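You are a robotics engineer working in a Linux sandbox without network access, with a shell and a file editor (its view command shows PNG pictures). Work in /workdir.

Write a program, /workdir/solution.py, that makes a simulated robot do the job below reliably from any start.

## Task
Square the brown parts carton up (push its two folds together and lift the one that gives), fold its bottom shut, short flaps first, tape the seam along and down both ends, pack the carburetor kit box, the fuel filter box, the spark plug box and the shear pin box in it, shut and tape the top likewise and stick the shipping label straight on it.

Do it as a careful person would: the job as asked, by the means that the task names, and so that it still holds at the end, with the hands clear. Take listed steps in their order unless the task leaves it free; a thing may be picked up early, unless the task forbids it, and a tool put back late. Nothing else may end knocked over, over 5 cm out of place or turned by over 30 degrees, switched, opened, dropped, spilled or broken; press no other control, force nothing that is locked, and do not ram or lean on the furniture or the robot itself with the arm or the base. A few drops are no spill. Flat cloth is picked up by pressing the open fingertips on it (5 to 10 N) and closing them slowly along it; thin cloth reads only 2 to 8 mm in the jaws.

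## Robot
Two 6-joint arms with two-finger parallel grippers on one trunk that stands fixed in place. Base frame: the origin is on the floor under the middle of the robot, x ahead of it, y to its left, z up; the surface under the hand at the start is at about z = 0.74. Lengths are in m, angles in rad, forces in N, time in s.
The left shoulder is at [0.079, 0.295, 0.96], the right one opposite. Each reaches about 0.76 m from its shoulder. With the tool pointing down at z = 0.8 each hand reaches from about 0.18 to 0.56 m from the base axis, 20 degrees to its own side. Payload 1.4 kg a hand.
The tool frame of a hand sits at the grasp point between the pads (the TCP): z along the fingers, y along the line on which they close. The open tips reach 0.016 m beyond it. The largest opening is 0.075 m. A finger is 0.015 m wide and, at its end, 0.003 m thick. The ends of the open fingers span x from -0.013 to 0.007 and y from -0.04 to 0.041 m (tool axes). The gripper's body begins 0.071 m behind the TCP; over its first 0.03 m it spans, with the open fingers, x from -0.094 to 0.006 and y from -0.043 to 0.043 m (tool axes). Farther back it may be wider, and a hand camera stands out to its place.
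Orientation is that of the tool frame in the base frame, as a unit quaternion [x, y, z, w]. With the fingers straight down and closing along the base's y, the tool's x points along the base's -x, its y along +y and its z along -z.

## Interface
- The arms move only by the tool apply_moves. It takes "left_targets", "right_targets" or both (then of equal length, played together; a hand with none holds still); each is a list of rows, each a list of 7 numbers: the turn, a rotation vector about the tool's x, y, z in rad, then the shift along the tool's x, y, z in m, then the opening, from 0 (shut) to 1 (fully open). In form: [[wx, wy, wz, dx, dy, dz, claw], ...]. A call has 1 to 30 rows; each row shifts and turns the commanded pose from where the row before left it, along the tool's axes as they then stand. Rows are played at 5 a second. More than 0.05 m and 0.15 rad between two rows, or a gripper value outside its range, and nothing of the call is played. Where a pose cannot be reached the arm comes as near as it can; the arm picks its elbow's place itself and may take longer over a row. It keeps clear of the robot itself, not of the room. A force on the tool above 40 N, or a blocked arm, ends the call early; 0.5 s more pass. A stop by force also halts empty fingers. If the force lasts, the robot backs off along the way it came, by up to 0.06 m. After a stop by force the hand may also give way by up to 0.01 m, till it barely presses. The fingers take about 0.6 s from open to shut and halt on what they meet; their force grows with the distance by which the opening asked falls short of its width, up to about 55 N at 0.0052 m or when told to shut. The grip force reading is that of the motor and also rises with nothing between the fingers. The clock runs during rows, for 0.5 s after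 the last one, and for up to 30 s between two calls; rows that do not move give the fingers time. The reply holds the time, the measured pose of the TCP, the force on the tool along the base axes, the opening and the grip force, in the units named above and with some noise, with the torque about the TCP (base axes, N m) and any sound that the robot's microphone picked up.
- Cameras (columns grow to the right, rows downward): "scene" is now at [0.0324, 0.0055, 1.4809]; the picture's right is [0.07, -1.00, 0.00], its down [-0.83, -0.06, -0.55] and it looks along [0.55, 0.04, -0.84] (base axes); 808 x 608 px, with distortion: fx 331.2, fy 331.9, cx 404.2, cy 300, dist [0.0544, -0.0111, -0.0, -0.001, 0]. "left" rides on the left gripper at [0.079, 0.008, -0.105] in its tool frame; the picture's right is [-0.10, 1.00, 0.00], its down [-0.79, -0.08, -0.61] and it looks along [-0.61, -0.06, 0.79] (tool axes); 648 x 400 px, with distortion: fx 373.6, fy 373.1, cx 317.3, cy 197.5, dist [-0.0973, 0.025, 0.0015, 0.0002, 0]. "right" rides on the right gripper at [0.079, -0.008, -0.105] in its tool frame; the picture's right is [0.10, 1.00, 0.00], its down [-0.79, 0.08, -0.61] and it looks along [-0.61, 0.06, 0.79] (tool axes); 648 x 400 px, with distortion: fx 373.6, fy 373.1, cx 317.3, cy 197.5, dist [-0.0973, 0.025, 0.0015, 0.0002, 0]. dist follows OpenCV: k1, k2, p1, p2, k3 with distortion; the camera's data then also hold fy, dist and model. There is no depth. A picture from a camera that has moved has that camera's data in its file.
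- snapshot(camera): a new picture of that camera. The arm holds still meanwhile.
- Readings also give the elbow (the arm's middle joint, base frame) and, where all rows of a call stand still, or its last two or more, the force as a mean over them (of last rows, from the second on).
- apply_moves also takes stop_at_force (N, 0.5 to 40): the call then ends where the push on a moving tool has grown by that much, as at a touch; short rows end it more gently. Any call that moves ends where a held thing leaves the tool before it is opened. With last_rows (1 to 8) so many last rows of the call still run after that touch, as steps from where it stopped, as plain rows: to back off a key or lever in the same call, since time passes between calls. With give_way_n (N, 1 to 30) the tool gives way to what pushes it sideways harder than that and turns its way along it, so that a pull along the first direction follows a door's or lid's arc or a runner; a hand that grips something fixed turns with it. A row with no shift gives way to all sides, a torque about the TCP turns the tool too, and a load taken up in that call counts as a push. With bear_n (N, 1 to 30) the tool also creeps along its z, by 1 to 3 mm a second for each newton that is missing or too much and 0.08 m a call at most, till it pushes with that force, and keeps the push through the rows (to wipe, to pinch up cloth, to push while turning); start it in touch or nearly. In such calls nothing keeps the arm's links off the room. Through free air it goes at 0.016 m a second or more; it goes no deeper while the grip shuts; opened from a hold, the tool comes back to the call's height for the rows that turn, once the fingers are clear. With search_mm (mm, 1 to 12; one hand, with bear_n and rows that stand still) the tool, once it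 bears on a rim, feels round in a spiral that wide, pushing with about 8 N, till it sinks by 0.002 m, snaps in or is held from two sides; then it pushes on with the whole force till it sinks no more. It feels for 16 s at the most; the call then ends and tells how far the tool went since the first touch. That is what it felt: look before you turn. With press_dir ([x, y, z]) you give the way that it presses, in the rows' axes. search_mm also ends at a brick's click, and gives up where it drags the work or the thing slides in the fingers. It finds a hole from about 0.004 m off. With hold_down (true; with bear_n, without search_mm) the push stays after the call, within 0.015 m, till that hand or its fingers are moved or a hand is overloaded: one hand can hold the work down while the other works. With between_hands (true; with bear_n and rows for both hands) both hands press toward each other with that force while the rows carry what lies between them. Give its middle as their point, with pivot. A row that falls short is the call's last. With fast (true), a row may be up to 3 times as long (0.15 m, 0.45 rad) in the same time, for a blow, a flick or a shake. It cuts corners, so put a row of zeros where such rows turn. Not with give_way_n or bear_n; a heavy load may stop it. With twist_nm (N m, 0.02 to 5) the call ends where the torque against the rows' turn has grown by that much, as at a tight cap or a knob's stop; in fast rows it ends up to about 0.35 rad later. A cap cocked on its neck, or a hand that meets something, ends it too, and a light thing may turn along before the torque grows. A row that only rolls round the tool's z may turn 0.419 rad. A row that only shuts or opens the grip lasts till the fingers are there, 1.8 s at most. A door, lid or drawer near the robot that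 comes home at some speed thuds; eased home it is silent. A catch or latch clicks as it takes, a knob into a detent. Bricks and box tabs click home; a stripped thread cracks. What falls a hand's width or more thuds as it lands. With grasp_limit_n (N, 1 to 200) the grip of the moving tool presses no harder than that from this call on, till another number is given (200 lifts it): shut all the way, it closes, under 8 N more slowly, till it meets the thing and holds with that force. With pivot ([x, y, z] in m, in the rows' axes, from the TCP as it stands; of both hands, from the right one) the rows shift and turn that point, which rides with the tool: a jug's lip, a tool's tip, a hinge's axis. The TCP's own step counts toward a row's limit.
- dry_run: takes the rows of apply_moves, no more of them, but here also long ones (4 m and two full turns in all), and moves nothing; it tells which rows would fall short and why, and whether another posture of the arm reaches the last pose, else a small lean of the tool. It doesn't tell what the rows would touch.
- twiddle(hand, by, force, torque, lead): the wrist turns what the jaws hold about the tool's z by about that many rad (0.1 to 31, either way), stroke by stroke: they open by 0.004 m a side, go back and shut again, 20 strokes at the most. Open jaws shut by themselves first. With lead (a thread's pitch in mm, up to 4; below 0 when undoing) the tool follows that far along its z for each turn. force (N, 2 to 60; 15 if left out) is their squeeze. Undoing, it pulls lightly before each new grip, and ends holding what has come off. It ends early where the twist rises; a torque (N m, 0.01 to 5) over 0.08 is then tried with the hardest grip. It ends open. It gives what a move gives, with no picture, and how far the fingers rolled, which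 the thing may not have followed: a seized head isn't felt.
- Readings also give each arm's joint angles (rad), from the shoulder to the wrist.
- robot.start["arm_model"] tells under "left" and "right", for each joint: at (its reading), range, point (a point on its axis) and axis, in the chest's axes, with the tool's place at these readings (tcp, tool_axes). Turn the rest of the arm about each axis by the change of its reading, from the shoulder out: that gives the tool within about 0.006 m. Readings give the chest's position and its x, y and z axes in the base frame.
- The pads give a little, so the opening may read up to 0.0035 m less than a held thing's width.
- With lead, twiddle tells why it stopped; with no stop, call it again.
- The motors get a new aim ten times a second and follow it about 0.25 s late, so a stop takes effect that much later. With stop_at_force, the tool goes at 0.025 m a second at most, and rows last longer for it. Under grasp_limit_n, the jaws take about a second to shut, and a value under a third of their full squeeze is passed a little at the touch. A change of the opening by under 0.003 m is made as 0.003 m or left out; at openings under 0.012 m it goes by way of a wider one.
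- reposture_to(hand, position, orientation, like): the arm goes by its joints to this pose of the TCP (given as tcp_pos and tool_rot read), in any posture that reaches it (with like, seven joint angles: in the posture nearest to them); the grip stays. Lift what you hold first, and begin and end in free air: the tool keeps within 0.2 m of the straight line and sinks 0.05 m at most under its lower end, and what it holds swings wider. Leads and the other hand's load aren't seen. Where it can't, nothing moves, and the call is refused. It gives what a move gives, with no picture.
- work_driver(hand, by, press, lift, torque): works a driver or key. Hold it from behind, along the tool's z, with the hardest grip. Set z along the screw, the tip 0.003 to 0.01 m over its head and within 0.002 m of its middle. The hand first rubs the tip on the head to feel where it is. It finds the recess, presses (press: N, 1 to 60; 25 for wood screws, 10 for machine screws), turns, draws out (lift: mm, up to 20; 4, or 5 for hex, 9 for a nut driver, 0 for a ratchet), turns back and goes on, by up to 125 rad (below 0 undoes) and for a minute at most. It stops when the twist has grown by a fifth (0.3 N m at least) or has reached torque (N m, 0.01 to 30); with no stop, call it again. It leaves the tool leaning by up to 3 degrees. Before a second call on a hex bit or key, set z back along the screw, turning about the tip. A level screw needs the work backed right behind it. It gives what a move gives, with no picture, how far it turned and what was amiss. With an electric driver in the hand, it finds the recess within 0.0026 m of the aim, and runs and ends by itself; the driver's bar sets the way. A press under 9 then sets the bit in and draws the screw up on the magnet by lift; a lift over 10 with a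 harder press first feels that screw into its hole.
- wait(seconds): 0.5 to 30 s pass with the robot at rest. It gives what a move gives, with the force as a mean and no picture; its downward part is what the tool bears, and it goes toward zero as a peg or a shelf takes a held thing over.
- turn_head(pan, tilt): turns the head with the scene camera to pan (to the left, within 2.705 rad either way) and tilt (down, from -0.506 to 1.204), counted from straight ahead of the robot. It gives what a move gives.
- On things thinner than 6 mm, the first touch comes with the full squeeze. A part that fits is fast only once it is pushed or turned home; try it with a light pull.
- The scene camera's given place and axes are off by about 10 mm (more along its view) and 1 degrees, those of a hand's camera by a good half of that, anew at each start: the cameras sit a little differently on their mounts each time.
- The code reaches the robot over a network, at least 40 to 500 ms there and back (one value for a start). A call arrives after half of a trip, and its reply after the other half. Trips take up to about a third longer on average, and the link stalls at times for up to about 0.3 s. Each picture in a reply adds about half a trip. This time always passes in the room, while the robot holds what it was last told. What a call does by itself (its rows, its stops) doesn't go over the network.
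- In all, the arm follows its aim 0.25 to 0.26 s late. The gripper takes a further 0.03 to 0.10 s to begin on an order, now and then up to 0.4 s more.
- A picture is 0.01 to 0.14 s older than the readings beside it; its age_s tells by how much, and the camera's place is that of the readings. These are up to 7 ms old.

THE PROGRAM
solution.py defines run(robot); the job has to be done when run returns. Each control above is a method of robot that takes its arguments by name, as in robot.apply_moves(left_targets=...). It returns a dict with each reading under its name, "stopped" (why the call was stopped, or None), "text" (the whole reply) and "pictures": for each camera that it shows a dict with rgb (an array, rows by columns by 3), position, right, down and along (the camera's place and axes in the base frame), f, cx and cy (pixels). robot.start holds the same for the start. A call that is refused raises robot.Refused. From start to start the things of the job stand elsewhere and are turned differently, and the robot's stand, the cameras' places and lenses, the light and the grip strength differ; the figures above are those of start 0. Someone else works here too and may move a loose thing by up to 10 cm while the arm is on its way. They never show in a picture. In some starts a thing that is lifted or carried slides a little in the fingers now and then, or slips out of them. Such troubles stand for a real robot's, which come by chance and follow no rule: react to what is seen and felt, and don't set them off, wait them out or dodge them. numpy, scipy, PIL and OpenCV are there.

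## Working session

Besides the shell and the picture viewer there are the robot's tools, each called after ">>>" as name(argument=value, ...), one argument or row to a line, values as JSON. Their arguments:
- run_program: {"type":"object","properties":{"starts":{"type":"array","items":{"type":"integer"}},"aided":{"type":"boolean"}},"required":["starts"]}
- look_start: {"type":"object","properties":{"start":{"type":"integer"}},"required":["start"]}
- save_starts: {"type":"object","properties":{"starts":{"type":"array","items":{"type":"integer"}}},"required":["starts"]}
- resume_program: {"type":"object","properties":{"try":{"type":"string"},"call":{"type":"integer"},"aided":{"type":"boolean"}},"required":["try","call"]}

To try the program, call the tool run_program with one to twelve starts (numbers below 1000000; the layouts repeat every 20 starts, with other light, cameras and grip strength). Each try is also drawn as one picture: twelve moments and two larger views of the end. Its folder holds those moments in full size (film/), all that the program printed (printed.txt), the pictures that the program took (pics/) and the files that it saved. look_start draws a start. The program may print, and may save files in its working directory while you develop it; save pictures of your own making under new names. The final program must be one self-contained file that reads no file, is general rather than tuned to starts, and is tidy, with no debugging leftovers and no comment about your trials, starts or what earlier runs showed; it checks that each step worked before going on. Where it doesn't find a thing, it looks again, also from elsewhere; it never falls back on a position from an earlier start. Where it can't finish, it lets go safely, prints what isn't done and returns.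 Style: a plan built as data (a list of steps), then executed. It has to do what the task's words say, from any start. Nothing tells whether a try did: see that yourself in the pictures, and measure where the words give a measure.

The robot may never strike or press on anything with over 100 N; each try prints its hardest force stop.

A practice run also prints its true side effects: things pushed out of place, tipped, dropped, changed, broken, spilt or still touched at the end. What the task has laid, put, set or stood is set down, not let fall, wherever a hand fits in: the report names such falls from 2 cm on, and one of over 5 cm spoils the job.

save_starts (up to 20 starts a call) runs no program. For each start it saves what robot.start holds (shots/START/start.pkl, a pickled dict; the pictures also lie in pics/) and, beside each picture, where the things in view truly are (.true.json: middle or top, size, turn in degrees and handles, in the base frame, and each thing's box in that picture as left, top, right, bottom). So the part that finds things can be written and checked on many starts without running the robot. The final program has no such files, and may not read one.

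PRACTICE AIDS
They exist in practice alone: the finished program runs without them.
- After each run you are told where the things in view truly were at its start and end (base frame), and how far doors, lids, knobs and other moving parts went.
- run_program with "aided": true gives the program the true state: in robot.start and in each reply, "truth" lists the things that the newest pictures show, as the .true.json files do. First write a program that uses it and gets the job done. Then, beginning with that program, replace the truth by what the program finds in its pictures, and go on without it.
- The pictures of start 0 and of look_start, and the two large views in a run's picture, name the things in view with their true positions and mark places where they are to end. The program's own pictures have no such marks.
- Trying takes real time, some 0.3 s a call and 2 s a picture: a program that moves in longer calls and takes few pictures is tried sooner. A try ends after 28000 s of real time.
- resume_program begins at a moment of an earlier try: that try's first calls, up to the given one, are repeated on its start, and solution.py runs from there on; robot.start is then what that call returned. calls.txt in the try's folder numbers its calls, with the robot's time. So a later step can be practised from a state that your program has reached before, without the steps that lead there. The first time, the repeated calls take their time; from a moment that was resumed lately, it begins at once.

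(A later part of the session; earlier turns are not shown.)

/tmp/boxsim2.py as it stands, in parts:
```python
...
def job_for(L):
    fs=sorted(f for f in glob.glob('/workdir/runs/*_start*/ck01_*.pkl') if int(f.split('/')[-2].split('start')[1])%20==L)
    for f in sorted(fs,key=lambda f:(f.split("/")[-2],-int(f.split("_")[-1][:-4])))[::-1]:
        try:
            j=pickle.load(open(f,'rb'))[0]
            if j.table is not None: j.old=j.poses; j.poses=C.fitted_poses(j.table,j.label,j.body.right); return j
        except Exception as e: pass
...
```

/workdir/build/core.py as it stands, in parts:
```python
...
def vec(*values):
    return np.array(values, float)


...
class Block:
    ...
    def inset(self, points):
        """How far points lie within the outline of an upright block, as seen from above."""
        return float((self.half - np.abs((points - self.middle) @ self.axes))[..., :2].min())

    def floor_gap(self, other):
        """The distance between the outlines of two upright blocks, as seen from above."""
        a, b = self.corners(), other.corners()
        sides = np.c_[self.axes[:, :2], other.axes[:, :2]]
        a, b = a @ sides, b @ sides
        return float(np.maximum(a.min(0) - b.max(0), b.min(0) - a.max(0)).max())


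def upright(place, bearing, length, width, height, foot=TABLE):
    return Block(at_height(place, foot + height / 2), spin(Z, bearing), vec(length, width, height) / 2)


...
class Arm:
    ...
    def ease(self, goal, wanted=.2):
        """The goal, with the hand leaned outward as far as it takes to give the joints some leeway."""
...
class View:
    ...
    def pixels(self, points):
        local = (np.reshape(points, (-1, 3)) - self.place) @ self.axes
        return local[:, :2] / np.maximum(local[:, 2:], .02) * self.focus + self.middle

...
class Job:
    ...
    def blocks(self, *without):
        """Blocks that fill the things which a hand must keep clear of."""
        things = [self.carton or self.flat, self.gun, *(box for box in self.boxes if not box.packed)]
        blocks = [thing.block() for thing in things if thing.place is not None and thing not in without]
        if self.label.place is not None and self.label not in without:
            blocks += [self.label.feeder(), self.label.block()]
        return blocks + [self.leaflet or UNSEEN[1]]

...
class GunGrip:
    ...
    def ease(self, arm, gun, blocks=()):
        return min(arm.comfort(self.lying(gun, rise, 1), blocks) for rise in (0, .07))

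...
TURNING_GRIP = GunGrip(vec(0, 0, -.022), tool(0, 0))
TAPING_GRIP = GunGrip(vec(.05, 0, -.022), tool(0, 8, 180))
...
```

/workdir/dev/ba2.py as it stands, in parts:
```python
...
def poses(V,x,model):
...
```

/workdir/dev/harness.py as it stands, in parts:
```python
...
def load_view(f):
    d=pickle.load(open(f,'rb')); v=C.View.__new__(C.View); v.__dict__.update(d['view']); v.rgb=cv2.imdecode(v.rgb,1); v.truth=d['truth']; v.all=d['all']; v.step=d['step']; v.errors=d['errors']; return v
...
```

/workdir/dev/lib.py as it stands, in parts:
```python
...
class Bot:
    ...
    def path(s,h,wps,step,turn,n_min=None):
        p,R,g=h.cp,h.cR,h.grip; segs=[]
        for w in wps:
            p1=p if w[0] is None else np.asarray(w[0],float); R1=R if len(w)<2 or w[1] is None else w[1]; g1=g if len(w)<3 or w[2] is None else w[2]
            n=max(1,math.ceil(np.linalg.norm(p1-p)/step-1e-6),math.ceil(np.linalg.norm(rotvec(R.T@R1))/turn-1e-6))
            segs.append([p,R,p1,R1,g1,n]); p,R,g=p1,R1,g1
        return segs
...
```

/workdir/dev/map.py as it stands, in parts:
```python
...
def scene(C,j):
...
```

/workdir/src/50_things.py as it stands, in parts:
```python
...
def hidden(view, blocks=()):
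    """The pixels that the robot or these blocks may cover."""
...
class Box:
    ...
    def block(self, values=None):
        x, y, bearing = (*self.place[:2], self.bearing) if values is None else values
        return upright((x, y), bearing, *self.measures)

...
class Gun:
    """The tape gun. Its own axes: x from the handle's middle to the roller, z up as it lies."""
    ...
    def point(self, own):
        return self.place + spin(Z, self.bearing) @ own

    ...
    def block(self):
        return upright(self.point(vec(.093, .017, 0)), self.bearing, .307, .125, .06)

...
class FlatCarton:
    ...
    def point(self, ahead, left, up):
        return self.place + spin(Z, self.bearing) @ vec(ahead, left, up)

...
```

```bash
cd /workdir; sed -n '/^class Gun/,/^class Label/p' src/50_things.py; cat > /tmp/g6.py <<'E'
import sys; sys.path[:0]=['/workdir/dev']
import harness as H, boxsim, map as M, numpy as np, cv2, glob
C=H.C; j=boxsim.job_for(6); right=j.body.right
views=[H.load_view(f'/workdir/runs/106_start46/v{n}_scene.pkl') for n in (282,284,289)]
hid=[C.hidden(v) for v in views]
home=j.gun; blocks=j.blocks(j.gun)+[C.upright(j.poses['working'][0],0,.3,.36,.01)]
def vis(s):
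    pts=np.array([s.point(p) for p in (C.vec(-.05,0,0),C.vec(0,0,0),C.vec(.05,0,0),C.Gun.ROLL,C.Gun.ROLLER)]); out=[]
    for v,h in zip(views,hid):
        u=v.pixels(pts).astype(int); ok=(u[:,0]>=0)&(u[:,0]<808)&(u[:,1]>=0)&(u[:,1]<608)
        out.append(sum(o and not h[b,a] for (a,b),o in zip(u,ok)))
    return out
res=[]
for x in np.arange(-.2,.5,.025):
  for y in np.arange(-.8,-.2,.025):
    for b in range(-180,180,15):
        s=C.Gun(C.vec(x,y,home.place[2]),b)
        room=min(j.table.inset(np.array([s.place,s.middle]))-.02,*(s.block().floor_gap(k) for k in blocks))
        if room<0: continue
        e1=C.TURNING_GRIP.ease(right,s,blocks)
        if e1<0.02: continue
        e2=C.TAPING_GRIP.ease(right,s,blocks)
        if e2<.02: continue
        res.append((round(min(e1,e2,10*room),2),round(x,3),round(y,3),b,round(e1,2),round(e2,2),round(room,3),vis(s)))
res.sort(reverse=True)
print(len(res))
for r in res[:25]: print(*r)
print()
for r in [r for r in res if max(r[-1])>=4][:25]: print(*r)
cv2.imwrite('/workdir/pics/a.png',np.vstack([M.scene(C,j)[:,:808],views[2].rgb[...,::-1]]))
E
python3 /tmp/g6.py
```

```text
class Gun:
    """The tape gun. Its own axes: x from the handle's middle to the roller, z up as it lies."""
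    place: np.ndarray = None
    bearing: float = 0.
    name = 'tape gun'
    HEIGHT = TABLE + .029
    ROLL = vec(.1244, .024, 0)
    ROLLER = vec(.231, -.032, 0)
    BALANCE, WEIGHT = vec(.11, .01, 0), 4.5
    SOLIDS = (Block(NOTHING, np.eye(3), vec(.06, .011, .015)).corners(),
              ROLL + [level(angle) * .054 + Z * z for angle in range(0, 360, 20) for z in (-.025, .025)])

    def point(self, own):
        return self.place + spin(Z, self.bearing) @ own

    @property
    def middle(self):
        return self.point(self.ROLL)

    def block(self):
        return upright(self.point(vec(.093, .017, 0)), self.bearing, .307, .125, .06)

    @staticmethod
    def evidence(view):
        return tinted(view, GUN_COLOURS)

    def find(self, view, blocks=()):
        def shape(values):
            return [at_height(values, self.HEIGHT) + (solid - self.ROLL) @ spin(Z, values[2]).T for solid in self.SOLIDS]

        fit = search(view, self.evidence(view), shape, self.HEIGHT, range(0, 360, 4), hidden(view, blocks), thickest, .7)
        if fit:
            self.bearing = nearest(fit.values[2], -50)
            self.place = at_height(fit.values, self.HEIGHT) - spin(Z, self.bearing) @ self.ROLL
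        return fit


@dataclass(eq=False)
class Label:
1371
0.59 -0.0 -0.575 165 0.59 0.6 0.105 [np.int64(0), 3, 5]
0.58 0.075 -0.625 -180 0.58 0.59 0.069 [np.int64(0), 2, 4]
0.57 0.075 -0.65 -180 0.57 0.59 0.083 [np.int64(0), 1, 4]
0.57 0.075 -0.675 -180 0.57 0.58 0.096 [np.int64(0), 1, 4]
0.57 -0.0 -0.6 165 0.57 0.62 0.119 [np.int64(0), 3, 5]
0.57 -0.05 -0.65 -15 0.57 0.58 0.058 [np.int64(0), 2, 4]
0.56 0.075 -0.7 -180 0.56 0.57 0.09 [np.int64(0), 1, 4]
0.56 0.075 -0.725 -180 0.56 0.57 0.072 [np.int64(0), 1, 4]
0.56 0.05 -0.725 0 0.56 0.56 0.066 [np.int64(0), 1, 2]
0.56 -0.025 -0.65 165 0.59 0.56 0.076 [np.int64(0), 3, 5]
0.56 -0.025 -0.675 165 0.56 0.58 0.058 [np.int64(0), 3, 5]
0.56 -0.05 -0.675 -15 0.58 0.56 0.082 [np.int64(0), 1, 4]
0.55 0.075 -0.6 -180 0.58 0.57 0.055 [np.int64(0), 2, 4]
0.55 -0.025 -0.625 165 0.61 0.55 0.094 [np.int64(0), 3, 5]
0.54 -0.0 -0.625 165 0.54 0.63 0.112 [np.int64(0), 3, 5]
0.54 -0.025 -0.6 165 0.6 0.54 0.112 [np.int64(0), 3, 5]
0.54 -0.05 -0.7 -15 0.59 0.54 0.106 [np.int64(0), 1, 4]
0.53 -0.075 -0.7 -15 0.53 0.58 0.088 [np.int64(0), 2, 4]
0.52 0.175 -0.725 -165 0.52 0.53 0.084 [np.int64(0), 1, 2]
0.52 0.05 -0.575 -180 0.68 0.52 0.062 [np.int64(0), 2, 4]
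0.52 0.05 -0.6 -180 0.67 0.52 0.076 [np.int64(0), 2, 4]
0.52 0.05 -0.625 -180 0.65 0.52 0.09 [np.int64(0), 2, 4]
0.52 -0.0 -0.65 165 0.52 0.63 0.094 [np.int64(0), 3, 5]
0.52 -0.025 -0.575 165 0.56 0.52 0.126 [np.int64(0), 4, 5]
0.52 -0.025 -0.65 -15 0.63 0.52 0.052 [np.int64(0), 1, 3]

0.59 -0.0 -0.575 165 0.59 0.6 0.105 [np.int64(0), 3, 5]
0.58 0.075 -0.625 -180 0.58 0.59 0.069 [np.int64(0), 2, 4]
0.57 0.075 -0.65 -180 0.57 0.59 0.083 [np.int64(0), 1, 4]
0.57 0.075 -0.675 -180 0.57 0.58 0.096 [np.int64(0), 1, 4]
0.57 -0.0 -0.6 165 0.57 0.62 0.119 [np.int64(0), 3, 5]
0.57 -0.05 -0.65 -15 0.57 0.58 0.058 [np.int64(0), 2, 4]
0.56 0.075 -0.7 -180 0.56 0.57 0.09 [np.int64(0), 1, 4]
0.56 0.075 -0.725 -180 0.56 0.57 0.072 [np.int64(0), 1, 4]
0.56 -0.025 -0.65 165 0.59 0.56 0.076 [np.int64(0), 3, 5]
0.56 -0.025 -0.675 165 0.56 0.58 0.058 [np.int64(0), 3, 5]
0.56 -0.05 -0.675 -15 0.58 0.56 0.082 [np.int64(0), 1, 4]
0.55 0.075 -0.6 -180 0.58 0.57 0.055 [np.int64(0), 2, 4]
0.55 -0.025 -0.625 165 0.61 0.55 0.094 [np.int64(0), 3, 5]
0.54 -0.0 -0.625 165 0.54 0.63 0.112 [np.int64(0), 3, 5]
0.54 -0.025 -0.6 165 0.6 0.54 0.112 [np.int64(0), 3, 5]
0.54 -0.05 -0.7 -15 0.59 0.54 0.106 [np.int64(0), 1, 4]
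0.53 -0.075 -0.7 -15 0.53 0.58 0.088 [np.int64(0), 2, 4]
0.52 0.05 -0.575 -180 0.68 0.52 0.062 [np.int64(0), 2, 4]
0.52 0.05 -0.6 -180 0.67 0.52 0.076 [np.int64(0), 2, 4]
0.52 0.05 -0.625 -180 0.65 0.52 0.09 [np.int64(0), 2, 4]
0.52 -0.0 -0.65 165 0.52 0.63 0.094 [np.int64(0), 3, 5]
0.52 -0.025 -0.575 165 0.56 0.52 0.126 [np.int64(0), 4, 5]
0.52 -0.05 -0.725 -15 0.52 0.52 0.088 [np.int64(0), 1, 4]
0.52 -0.075 -0.675 -15 0.52 0.62 0.089 [np.int64(0), 2, 4]
0.51 0.05 -0.65 -180 0.64 0.51 0.103 [np.int64(0), 2, 4]
```

View /workdir/pics/a.png

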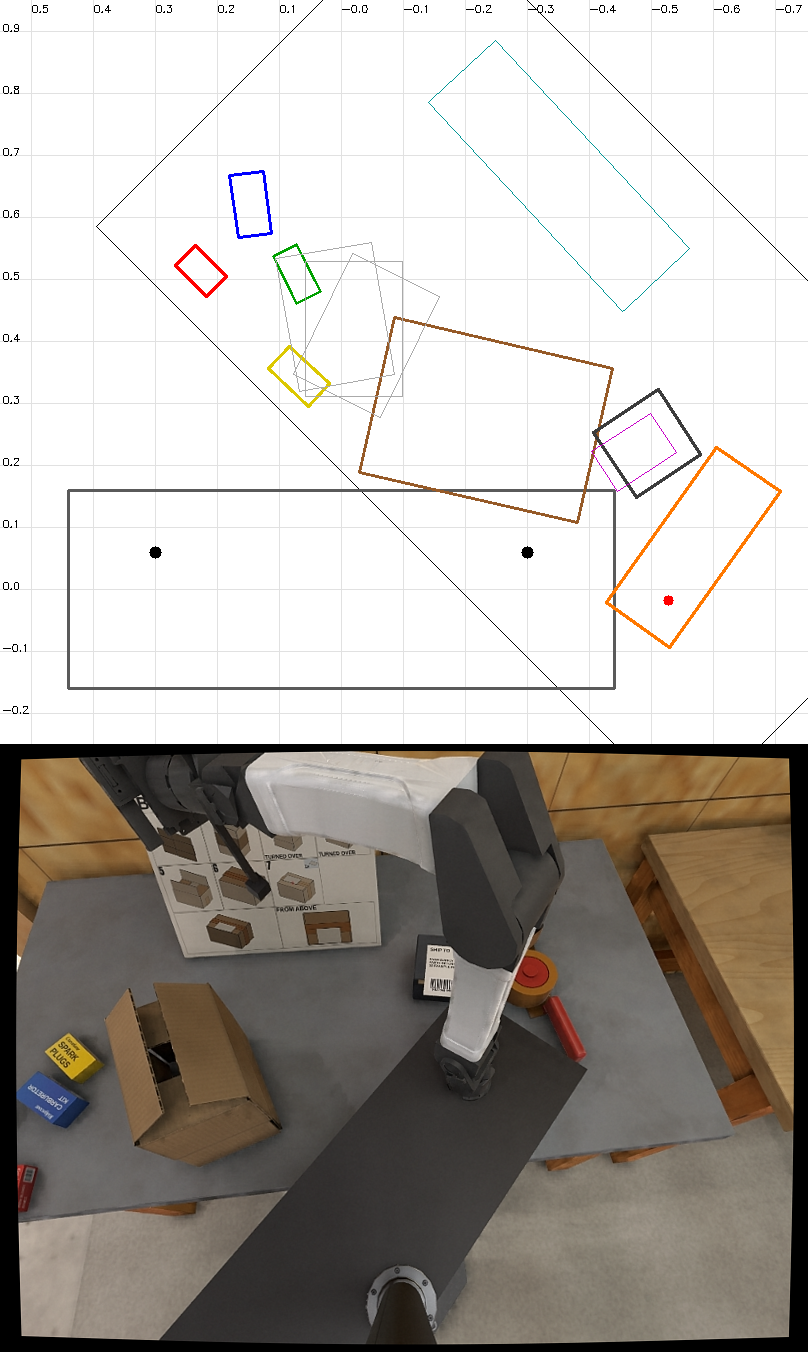

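```bash
cd /workdir; awk '/^== 10/{c++} c==1' runs/106_start46/log.txt | cut -c1-170 | head -50; grep -l "^#[0-9]* R 5[56][0-9],-2[67][0-9],1[01]" runs/09*/log.txt runs/10*/log.txt | tr '\n' ' '; grep -l "^#[0-9]* L 5[56][0-9],2[67][0-9],1[01]" runs/09*/log.txt runs/10*/log.txt | tr '\n' ' '
```

```text
== 10 tape the bottom (call 365, t 634)
#366 L 333,-9,1014 e-6,4,-2 o75   | C[403,-40,869]y155t90 bbf53 fbf53 lbf89 lw87 rbf89
#367 L 334,-4,929 e27,-24,40 o74   | C[403,-40,869]y155t90 bbf90 btf2 fbf85 lbf90 rbf90
#368 L 332,-10,927 e19,-15,42 o68   | C[401,-44,869]y155t90 bbf90 btf6 fbf90 ftf-2 lbf90 rbf90
#369 L 332,-11,928 e17,-27,44 o60   | C[402,-42,869]y155t90 bbf90 btf4 fbf90 lbf90 rbf90
#370 L 332,-12,927 e18,-30,44 o55   | C[403,-40,869]y155t90 bbf90 btf3 fbf90 lbf90 rbf90
#371 L 333,-13,928 e18,-33,44 o50   | C[403,-40,869]y155t90 bbf90 btf2 fbf90 ftf2 lbf90 rbf90
#372 L 333,-14,927 e20,-35,45 o42   | C[404,-38,869]y155t90 bbf90 fbf90 ftf3 lbf90 rbf90
#373 L 334,-15,928 e21,-37,46 o34   | C[405,-36,869]y155t90 bbf90 fbf90 ftf4 lbf90 rbf90
    straddle [-4,-4,2]
#374 look scene | bbf90 fbf90 ftf4 lbf90 lw88 rbf90
    shifted [-2,3,0] 142m
#375 R 574,-93,1136 e9,1,-46 o22   | bbf90 fbf90 ftf4 lbf90 lw88 rbf90
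#376 L 334,-14,928 e30,-37,48 o34 R 572,-94,1066 e-1,-1,-25 o22   | bbf90 fbf90 ftf4 lbf90 lw88 rbf90
    roller [154,3,-31] None [-2,-5]
#377 L 334,-15,928 e30,-37,48 o34 R 553,-90,1038 e2,-4,-37 o22   | bbf90 fbf90 ftf3 lbf90 lw88 rbf90
    roller [131,-4,-58] None [1,-1]
#378 L 334,-15,928 e30,-37,48 o34 R 548,-86,1045 e7,-7,-36 o22   | bbf90 fbf90 ftf3 lbf90 lw88 rbf90
    roller [130,-1,-52] None [2,1]
#379 L 334,-15,928 e30,-37,48 o34 R 544,-83,1051 e12,-10,-32 o22   | bbf90 fbf90 ftf3 lbf90 lw88 rbf90
    roller [130,2,-47] None [1,0]
#380 L 332,-15,927 e5,-20,37 o34 R 553,-87,1058 e46,-24,2 o22   | bbf90 fbf90 ftf3 lbf90 lw88 rbf90
    roller [125,1,-39] None [0,-3]
#381 L 332,-15,927 e5,-21,37 o34 R 555,-89,1053 e44,-24,-1 o22   | bbf90 fbf90 ftf3 lbf90 lw88 rbf90
    roller [122,-1,-44] None [0,-3]
#382 L 332,-15,927 e3,-20,36 o34 R 555,-89,1053 e49,-26,-1 o22   | bbf90 fbf90 ftf3 lbf90 lw88 rbf90
    roller [121,-2,-43] None [2,-2]
#383 L 332,-15,928 e1,-19,35 o34 R 556,-90,1056 e52,-29,0 o22   | bbf90 fbf90 ftf3 lbf90 lw88 rbf90
    roller [122,-2,-40] None [3,-1]
#384 L 332,-15,927 e-1,-17,34 o34 R 557,-89,1055 e56,-31,-1 o22   | bbf90 fbf90 ftf3 lbf90 lw88 rbf90
    roller [121,-2,-41] None [5,1]
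  print: Trying to tape the bottom: the tape does not take on the far end.
TROUBLE 10 Trouble('the tape does not take on the far end')
  @ start:1946 < tape:2025 < carry_out:2641
#385 look scene | bbf90 fbf90 ftf3 lbf90 lw88 rbf90
#386 L 331,-16,1004 e-1,-1,-3 o34   | bbf53 fbf53 lbf89 lw87 rbf89
#387 R 508,-60,1114 e8,-2,-33 o22   | bbf53 fbf53 lbf89 lw87 rbf89
#388 L 265,506,1030 e4,5,0 o75   | bbf53 fbf53 lbf89 lw87 rbf89
#389 R 109,-663,925 e13,-2,-9 o22   | 
#390 R 105,-654,865 e11,-2,-4 o22   | 
#391 R 105,-656,800 e11,-3,-4 o22   | 
#392 R 105,-654,754 e3,-3,9 o22   | 
#393 R 105,-654,755 e3,-3,9 o60   | 
#394 R 106,-651,840 e1,3,-4 o60   | 
#395 R 261,-505,1030 e1,-4,0 o75   | 
#396 wait   | 
== 8 turn the tape gun round for the bottom (call 396, t 697)
#397 look scene | C[324,80,869]y162t90
    find tape gun None
#398 turn_head   | C[324,80,869]y162t90
runs/096_start10/log.txt runs/097_start10/log.txt runs/097_start15/log.txt runs/097_start6/log.txt runs/106_start46/log.txt runs/096_start10/log.txt runs/097_start10/log.txt runs/097_start15/log.txt 
```

```bash
cd /workdir/runs/106_start46; ls v3[5-9]*; python3 ../../dev/views.py 2 0.8 - v356_scene.pkl v385_scene.pkl v374_scene.pkl v397_scene.pkl; ls film | head -20; grep -n "C\[" log.txt | sed -n '/#38[5-9]/p;/#39[0-9]/p' | cut -c1-150
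```

```text
v351_scene.pkl
v353_scene.pkl
v356_scene.pkl
v360_scene.pkl
v374_scene.pkl
v385_scene.pkl
v397_scene.pkl
v399_scene.pkl
00_0s.png
01_560s.png
02_733s.png
03_891s.png
04_943s.png
05_1032s.png
06_1062s.png
07_1086s.png
08_1106s.png
09_1134s.png
10_1152s.png
11_1226s.png
572:#397 look scene | C[324,80,869]y162t90
574:#398 turn_head   | C[324,80,869]y162t90
575:#399 look scene | C[324,80,869]y162t90Traceback (most recent call last):
  File "/workdir/runs/106_start46/../../dev/views.py", line 17, in <module>
    ims.append(tag(cv2.resize(im,None,fx=k,fy=k,interpolation=cv2.INTER_AREA if k<1 else cv2.INTER_CUBIC),f.split('/')[-2].replace('start','s')+' '+os.path.basename(f)[1:-4]))
                                                                                                          ~~~~~~~~~~~~^^^^
IndexError: list index out of range
```

View /workdir/pics/a.png

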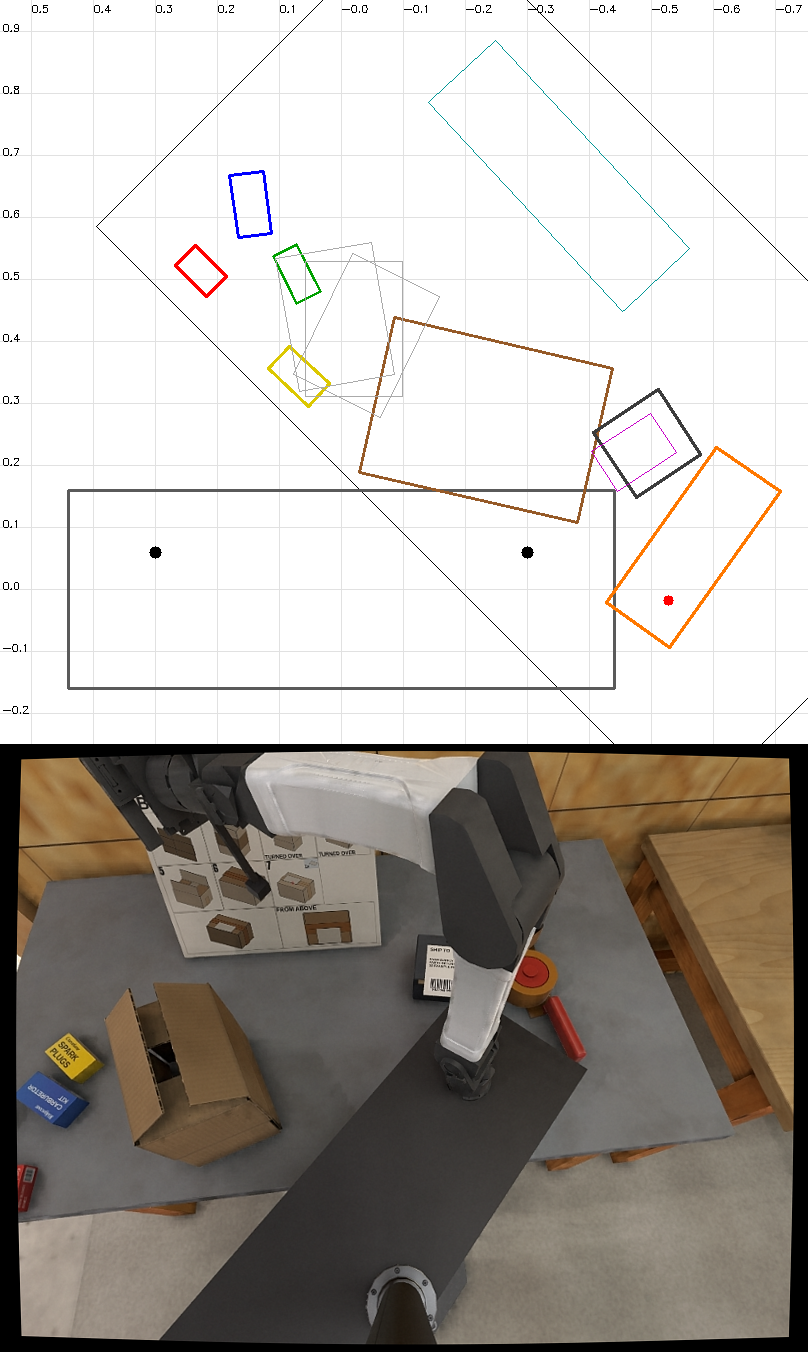

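```bash
cd /workdir; R=runs/106_start46; python3 dev/views.py 2 0.8 - $R/v356_scene.pkl $R/v385_scene.pkl $R/v374_scene.pkl $R/v397_scene.pkl
```

```text
(no output)
```

View /workdir/pics/a.png

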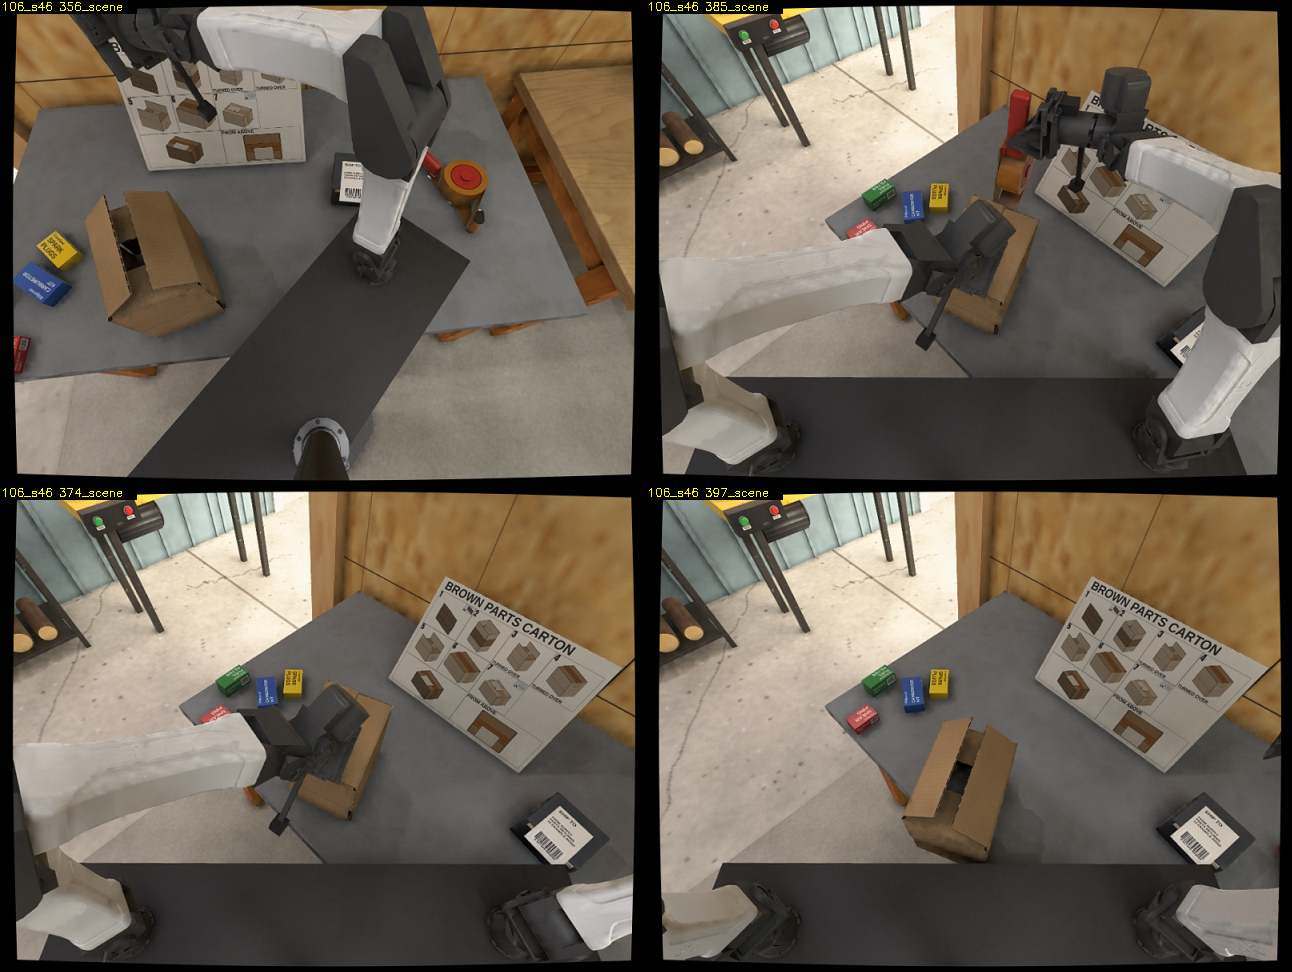

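```bash
cd /workdir; dev/py <<'E'
import harness as H, numpy as np, glob
C=H.C
for n in (356,385):
    v=H.load_view(f'/workdir/runs/106_start46/v{n}_scene.pkl'); print(n,v.truth.get('red tape gun'))
import re
for f in sorted(glob.glob('/workdir/runs/106_start46/v*_scene.pkl')):
    v=H.load_view(f); t=v.truth.get('red tape gun')
    if t: print(f[-14:],v.step[:25],np.round(t['handles'][0],3),np.round(t['centre'],3),t['yaw'],t.get('tilt'))
E
grep -n -E "find tape gun \(|^== |heard|rip" runs/106_start46/log.txt | sed -n '10,80p' | cut -c1-140; awk '/^== 10/{c++} c==1' runs/106_start54/log.txt | cut -c1-150 | sed -n 12,30p
```

```text
356 None
385 {'name': 'red tape gun', 'centre': [0.566, -0.1, 1.003], 'size': [0.307, 0.125, 0.058], 'yaw': -132.0, 'tilt': 88, 'foot_top_z': [0.848, 1.158], 'handles': [[0.553, -0.09, 1.097]]}
v006_scene.pkl look round [-0.021 -0.531  0.769] [ 0.065 -0.572  0.769] -36.0 0
v010_scene.pkl look round [-0.021 -0.531  0.769] [ 0.065 -0.572  0.769] -36.0 0
v061_scene.pkl look round [-0.021 -0.531  0.769] [ 0.065 -0.572  0.769] -36.0 0
v063_scene.pkl look round [-0.021 -0.531  0.769] [ 0.065 -0.572  0.769] -36.0 0
v071_scene.pkl look round [-0.021 -0.531  0.769] [ 0.065 -0.572  0.769] -36.0 0
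v073_scene.pkl move the boxes out of the [-0.021 -0.531  0.769] [ 0.065 -0.572  0.769] -36.0 0
v095_scene.pkl move the boxes out of the [-0.021 -0.531  0.769] [ 0.065 -0.572  0.769] -36.0 0
v096_scene.pkl move the boxes out of the [-0.021 -0.531  0.769] [ 0.065 -0.572  0.769] -36.0 0
v097_scene.pkl move the boxes out of the [-0.021 -0.531  0.769] [ 0.065 -0.572  0.769] -36.0 0
v119_scene.pkl move the boxes out of the [-0.021 -0.531  0.769] [ 0.065 -0.572  0.769] -36.0 0
v120_scene.pkl move the boxes out of the [-0.021 -0.531  0.769] [ 0.065 -0.572  0.769] -36.0 0
v142_scene.pkl move the boxes out of the [-0.021 -0.531  0.769] [ 0.065 -0.572  0.769] -36.0 0
v144_scene.pkl raise a flap of the flat  [-0.021 -0.531  0.769] [ 0.065 -0.572  0.769] -36.0 0
v147_scene.pkl raise a flap of the flat  [-0.021 -0.531  0.769] [ 0.065 -0.572  0.769] -36.0 0
v161_scene.pkl raise a flap of the flat  [-0.021 -0.531  0.769] [ 0.065 -0.572  0.769] -36.0 0
v184_scene.pkl raise a flap of the flat  [-0.021 -0.531  0.769] [ 0.065 -0.572  0.769] -36.0 0
v217_scene.pkl stand it bottom up [-0.021 -0.531  0.769] [ 0.065 -0.572  0.769] -36.0 0
v219_scene.pkl fold the short bottom fla [-0.021 -0.531  0.769] [ 0.065 -0.572  0.769] -36.0 0
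v243_scene.pkl fold the short bottom fla [-0.021 -0.531  0.769] [ 0.065 -0.572  0.769] -36.0 0
v245_scene.pkl fold the long bottom flap [-0.021 -0.531  0.769] [ 0.065 -0.572  0.769] -36.0 0
v280_scene.pkl fold the long bottom flap [-0.021 -0.531  0.769] [ 0.065 -0.572  0.769] -36.0 0
v282_scene.pkl turn the tape gun round f [-0.021 -0.531  0.769] [ 0.065 -0.572  0.769] -36.0 0
v284_scene.pkl turn the tape gun round f [-0.021 -0.531  0.769] [ 0.065 -0.572  0.769] -36.0 0
v292_scene.pkl turn the tape gun round f [-0.021 -0.531  0.769] [ 0.065 -0.572  0.769] -36.0 0
v294_scene.pkl turn the tape gun round f [-0.021 -0.531  0.769] [ 0.065 -0.572  0.769] -36.0 0
v303_scene.pkl turn the tape gun round f [-0.021 -0.531  0.769] [ 0.065 -0.572  0.769] -36.0 0
v315_scene.pkl take the tape gun for the [ 0.169 -0.646  0.769] [ 0.074 -0.654  0.769] 174.0 0
v316_scene.pkl take the tape gun for the [ 0.169 -0.646  0.769] [ 0.074 -0.654  0.769] 174.0 0
v318_scene.pkl take the tape gun for the [ 0.169 -0.646  0.769] [ 0.074 -0.654  0.769] 174.0 0
v339_scene.pkl turn the tape gun round f [ 0.161 -0.68   0.769] [ 0.066 -0.668  0.769] 162.0 0
v351_scene.pkl take the tape gun for the [ 0.161 -0.68   0.769] [ 0.066 -0.668  0.769] 162.0 0
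v385_scene.pkl tape the bottom [ 0.553 -0.09   1.097] [ 0.566 -0.1    1.003] -132.0 88
v397_scene.pkl turn the tape gun round f [ 0.163 -0.656  0.769] [ 0.068 -0.65   0.769] 165.0 0
v399_scene.pkl turn the tape gun round f [ 0.163 -0.656  0.769] [ 0.068 -0.65   0.769] 165.0 0
v408_scene.pkl take the tape gun for the [ 0.163 -0.656  0.769] [ 0.068 -0.65   0.769] 165.0 0
v409_scene.pkl take the tape gun for the [ 0.163 -0.656  0.769] [ 0.068 -0.65   0.769] 165.0 0
v424_scene.pkl take the tape gun for the [ 0.163 -0.656  0.769] [ 0.068 -0.65   0.769] 165.0 0
v425_scene.pkl take the tape gun for the [ 0.163 -0.656  0.769] [ 0.068 -0.65   0.769] 165.0 0
v427_scene.pkl take the tape gun for the [ 0.163 -0.656  0.769] [ 0.068 -0.65   0.769] 165.0 0
v436_scene.pkl take the tape gun for the [ 0.163 -0.656  0.769] [ 0.068 -0.65   0.769] 165.0 0
v448_scene.pkl turn the tape gun round f [ 0.154 -0.685  0.769] [ 0.061 -0.667  0.769] 158.0 0
v460_scene.pkl take the tape gun for the [ 0.154 -0.685  0.769] [ 0.061 -0.667  0.769] 158.0 0
v494_scene.pkl tape the bottom [ 0.562 -0.095  1.1  ] [ 0.576 -0.105  1.006] -124.0 89
v506_scene.pkl turn the tape gun round f [ 0.161 -0.659  0.769] [ 0.066 -0.648  0.769] 163.0 0
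v508_scene.pkl turn the tape gun round f [ 0.161 -0.659  0.769] [ 0.066 -0.648  0.769] 163.0 0
v517_scene.pkl take the tape gun for the [ 0.161 -0.659  0.769] [ 0.066 -0.648  0.769] 163.0 0
v518_scene.pkl take the tape gun for the [ 0.161 -0.659  0.769] [ 0.066 -0.648  0.769] 163.0 0
v533_scene.pkl take the tape gun for the [ 0.161 -0.659  0.769] [ 0.066 -0.648  0.769] 163.0 0
v534_scene.pkl take the tape gun for the [ 0.161 -0.659  0.769] [ 0.066 -0.648  0.769] 163.0 0
v536_scene.pkl take the tape gun for the [ 0.161 -0.659  0.769] [ 0.066 -0.648  0.769] 163.0 0
v545_scene.pkl take the tape gun for the [ 0.161 -0.659  0.769] [ 0.066 -0.648  0.769] 163.0 0
v570_scene.pkl tape the bottom [ 0.56  -0.093  1.093] [ 0.575 -0.102  1.   ] -142.0 89
v582_scene.pkl turn the tape gun round f [ 0.16  -0.641  0.769] [ 0.066 -0.632  0.769] 164.0 0
v584_scene.pkl turn the tape gun round f [ 0.16  -0.641  0.769] [ 0.066 -0.632  0.769] 164.0 0
v593_scene.pkl take the tape gun for the [ 0.16  -0.641  0.769] [ 0.066 -0.632  0.769] 164.0 0
v594_scene.pkl take the tape gun for the [ 0.16  -0.641  0.769] [ 0.066 -0.632  0.769] 164.0 0
v609_scene.pkl take the tape gun for the [ 0.16  -0.641  0.769] [ 0.066 -0.632  0.769] 164.0 0
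v610_scene.pkl take the tape gun for the [ 0.16  -0.641  0.769] [ 0.066 -0.632  0.769] 164.0 0
v612_scene.pkl take the tape gun for the [ 0.16  -0.641  0.769] [ 0.066 -0.632  0.769] 164.0 0
v621_scene.pkl take the tape gun for the [ 0.16  -0.641  0.769] [ 0.066 -0.632  0.769] 164.0 0
v625_scene.pkl take the tape gun for the [ 0.15  -0.672  0.769] [ 0.058 -0.647  0.769] 154.0 0
v631_scene.pkl turn the tape gun round f [ 0.15  -0.672  0.769] [ 0.058 -0.647  0.769] 154.0 0
v633_scene.pkl turn the tape gun round f [ 0.15  -0.672  0.769] [ 0.058 -0.647  0.769] 154.0 0
v642_scene.pkl take the tape gun for the [ 0.15  -0.672  0.769] [ 0.058 -0.647  0.769] 154.0 0
v643_scene.pkl take the tape gun for the [ 0.15  -0.672  0.769] [ 0.058 -0.647  0.769] 154.0 0
v645_scene.pkl take the tape gun for the [ 0.15  -0.672  0.769] [ 0.058 -0.647  0.769] 154.0 0
v654_scene.pkl take the tape gun for the [ 0.15  -0.672  0.769] [ 0.058 -0.647  0.769] 154.0 0
v679_scene.pkl tape the bottom [ 0.564 -0.098  1.097] [ 0.577 -0.107  1.003] -152.0 89
v690_scene.pkl tape the bottom [ 0.157 -0.649  0.769] [ 0.064 -0.629  0.769] 157.0 0
407:== 8 turn the tape gun round for the bottom (call 281, t 496)
420:    find tape gun ([-17,-528,769] -35.3 89 48)
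434:    find tape gun ([-18,-528,769] -35.2 89 49)
451:== 9 take the tape gun for the bottom (call 314, t 556)
466:    find tape gun ([139,-584,769] -159.3 80 71)
476:  @ grip_gun:1804 < take_gun:2019 < carry_out:2641
483:== 8 turn the tape gun round for the bottom (call 336, t 590)
496:    find tape gun ([151,-667,769] -195.7 84 73)
499:== 9 take the tape gun for the bottom (call 347, t 607)
514:    find tape gun ([150,-663,769] -193.8 85 73)
525:== 10 tape the bottom (call 365, t 634)
571:== 8 turn the tape gun round for the bottom (call 396, t 697)
584:    find tape gun ([140,-587,769] -165.9 84 72)
587:== 9 take the tape gun for the bottom (call 407, t 714)
624:    find tape gun ([140,-586,769] -165.3 84 71)
634:  @ grip_gun:1804 < take_gun:2019 < carry_out:2641
641:== 8 turn the tape gun round for the bottom (call 445, t 783)
654:    find tape gun ([145,-667,769] -197.1 85 73)
657:== 9 take the tape gun for the bottom (call 456, t 800)
672:    find tape gun ([145,-666,769] -196.8 86 74)
683:== 10 tape the bottom (call 474, t 828)
729:== 8 turn the tape gun round for the bottom (call 505, t 891)
742:    find tape gun ([150,-638,769] -191.0 84 73)
745:== 9 take the tape gun for the bottom (call 516, t 908)
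782:    find tape gun ([150,-648,769] -195.7 85 73)
793:== 10 tape the bottom (call 550, t 970)
839:== 8 turn the tape gun round for the bottom (call 581, t 1032)
852:    find tape gun ([141,-577,769] -169.5 82 72)
855:== 9 take the tape gun for the bottom (call 592, t 1049)
892:    find tape gun ([140,-573,769] -167.6 83 72)
902:  @ grip_gun:1804 < take_gun:2019 < carry_out:2641
909:== 8 turn the tape gun round for the bottom (call 630, t 1116)
922:    find tape gun ([142,-657,769] -202.4 85 75)
925:== 9 take the tape gun for the bottom (call 641, t 1132)
940:    find tape gun ([142,-657,769] -202.4 84 74)
951:== 10 tape the bottom (call 659, t 1160)
    shifted [-1,0,0] 171m
#307 R 572,-89,1150 e0,-1,-33 o22   | C[410,-48,869]y159t90 bbf90 btf2 fbf90 lbf91 lw88 rbf90
#308 L 338,-19,926 e29,-34,49 o35 R 576,-89,1062 e-4,0,-27 o22   | C[410,-48,869]y159t90 bbf90 btf2 fbf90 lbf91 lw88 rbf90
    roller [149,-1,-35] [149,6,-35] [1,-3]
#309 L 338,-19,926 e29,-34,49 o35 R 559,-82,1038 e1,-3,-39 o22   | C[410,-48,869]y159t90 bbf90 btf2 fbf90 lbf91 lw88 rbf90
    roller [127,-1,-58] [130,3,-61] [2,1]
#310 L 338,-19,926 e29,-34,49 o35 R 550,-77,1042 e2,-3,-38 o22   | C[410,-48,869]y159t90 bbf90 btf2 fbf90 lbf91 lw88 rbf90
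    roller [117,-1,-54] [122,5,-56] [2,4]
#311 L 338,-19,926 e29,-34,49 o35 R 544,-77,1049 e7,-7,-35 o22   | C[410,-48,869]y159t90 bbf90 btf2 fbf90 lbf91 lw88 rbf90
    roller [117,-1,-48] [121,4,-52] [3,3]
#312 L 338,-19,926 e29,-34,49 o35 R 539,-73,1052 e11,-8,-31 o22   | C[410,-48,869]y159t90 bbf90 btf2 fbf90 lbf91 lw88 rbf90
    roller [118,3,-46] [122,8,-49] [1,2]
#313 L 338,-17,925 e5,-17,37 o35 R 551,-79,1058 e48,-22,0 o22  heard: rip | C[410,-48,869]y159t90 bbf90 btf2 fbf90 lbf91 lw88 rbf90
    roller [127,0,-39] [120,3,-43] [1,-1]
#314 L 338,-17,925 e5,-17,37 o35 R 554,-80,1065 e47,-22,-8 o22  heard: rip | C[410,-48,869]y159t90 bbf90 btf2 fbf90 lbf91 lw88 rbf90
    roller [123,-1,-32] [121,2,-38] [1,0]
#315 L 338,-17,925 e5,-17,37 o35 R 553,-80,1066 e50,-24,-16 o22   | C[410,-48,869]y159t90 bbf90 btf2 fbf90 lbf91 lw88 rbf90
    roller [121,-3,-30] [122,0,-35] [3,6]
#316 L 338,-17,925 e5,-17,37 o35 R 551,-79,1076 e50,-26,-19 o22   | C[410,-48,869]y159t90 bbf90 btf2 fbf90 lbf91 lw88 rbf90
```

```bash
cd /workdir; grep -h TROUBLE runs/09[5-9]*/log.txt runs/10*/log.txt | sed 's/TROUBLE [0-9]* //' | cut -c1-90 | sort | uniq -c | sort -rn | head -30; sed -n '/^    def find(self, view, blocks=()):/,/^class Gun/p' src/50_things.py | head -30; for f in runs/10[056]*/log.txt; do grep -B0 -A1 "heard: rip" $f | grep -m1 roller | cut -c1-60; done | tr '\n' ';' | sed 's/ *roller//g'
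```

```text
     13 Trouble('the tape gun has been moved')
      9 Trouble('the right hand falls short of its goal')
      8 Trouble('the tape gun is not to be seen')
      5 Trouble('the spark plug box is not where it was')
      5 Trouble('a move ended early (stopped in row 6 (left hand): the held thing left the tool; t
      4 Trouble('there is no room for the shear pin box')
      4 Trouble('the tape does not take on the far end')
      4 Trouble('the label is still on its feeder')
      4 Trouble('the handle of the tape gun is not between the fingers')
      4 Trouble('the carton does not stand as it should')
      3 Trouble('there is no room for the fuel filter box')
      3 Trouble('the tape does not run in one piece down the near end')
      3 Trouble('the shipping label is not to be seen')
      3 Trouble('the fuel filter box is not where it was')
      3 Trouble('the far flap is not creased')
      3 Trouble('the carburetor kit box is not where it was')
      2 Trouble('the short flaps catch on the long ones')
      2 Trouble('the shear pin box is not where it was')
      2 Trouble('a move ended early (stopped in row 9 (right hand): the held thing left the tool; 
      1 Trouble('the short flaps do not give')
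      1 Trouble('the near flap does not stay out of the way')
      1 Trouble('the left hand falls short of its goal')
      1 Trouble('the carburetor kit box is not between the fingers')
      1 Trouble('a move ended early (stopped in row 8 (right hand): the held thing left the tool; 
      1 Trouble('a move ended early (stopped in row 7 (right hand): the held thing left the tool; 
      1 Trouble('a move ended early (stopped in row 6 (right hand): the held thing left the tool; 
      1 Trouble('a move ended early (stopped in row 5 (right hand): the held thing left the tool; 
      1 Trouble('a move ended early (stopped in row 5 (left hand): the held thing left the tool; t
      1 Trouble('a move ended early (stopped in row 4 (right hand): the force on the tool passed i
      1 Trouble('a move ended early (stopped in row 3 (right hand): the force on the tool passed i
    def find(self, view, blocks=()):
        carton = not view.side and binary_opening(tinted(view, BROWN) > 0, iterations=5)
        fit = search(view, self.evidence(view), self.shape, TABLE + self.measures[2] * .7, range(0, 180, 15),
                     hidden(view, blocks) | carton)
        if fit:
            self.place, self.bearing = at_height(fit.values, TABLE), fit.values[2]
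        return fit

    def refine(self, view):
        """Fit it again, near where it is thought to be; a small part of it in view will do."""
        fit = Fit(view, self.evidence(view), self.shape, [(*self.place[:2], self.bearing)], (.008, .008, 5), hidden(view))
        self.place, self.bearing = at_height(fit.values, TABLE), fit.values[2]
        return fit if fit.seen > .1 and fit.cover - fit.spill > .6 else None


@dataclass(eq=False)
class Gun:
    def find(self, view, blocks=()):
        def shape(values):
            return [at_height(values, self.HEIGHT) + (solid - self.ROLL) @ spin(Z, values[2]).T for solid in self.SOLIDS]

        fit = search(view, self.evidence(view), shape, self.HEIGHT, range(0, 360, 4), hidden(view, blocks), thickest, .7)
        if fit:
            self.bearing = nearest(fit.values[2], -50)
            self.place = at_height(fit.values, self.HEIGHT) - spin(Z, self.bearing) @ self.ROLL
        return fit


@dataclass(eq=False)
class Label:
 [125,1,-42] [119,0,-43] [1,-1]; [124,2,-41] [121,6,-37] [0,-1]; [123,1,-39] [120,-2,-40] [0,-1]; [125,2,-40] [119,2,-43] [-1,-2]; [126,1,-39] [121,2,-45] [-2,0]; [131,1,-39] [121,4,-45] [0,-2]; [128,2,-40] [120,0,-46] [-1,-3]; [127,2,-39] [120,3,-42] [0,-1]; [127,-1,-41] [122,0,-44] [3,-4]; [121,0,-42] [122,-1,-39] [1,-2]; [125,-1,-40] [120,0,-40] [5,0]; [124,0,-42] [121,2,-43] [1,-1]; [123,0,-40] [121,-3,-43] [0,-1]; [125,1,-41] [121,3,-39] [2,-1]; [125,2,-39] [121,12,-40] [0,-2]; [123,0,-40] [122,3,-42] [-2,-2]; [131,0,-39] [122,0,-46] [0,-3]; [132,1,-40] [121,-2,-40] [1,-1]; [128,0,-40] [121,1,-47] [1,0]; [128,-1,-39] [121,-4,-40] [-1,-2]; [128,-2,-41] [121,-5,-43] [2,-2]; [127,0,-39] [120,3,-43] [1,-1]; [127,1,-38] [121,4,-48] [-2,-5]; [130,1,-40] [122,4,-51] [2,-3];
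```

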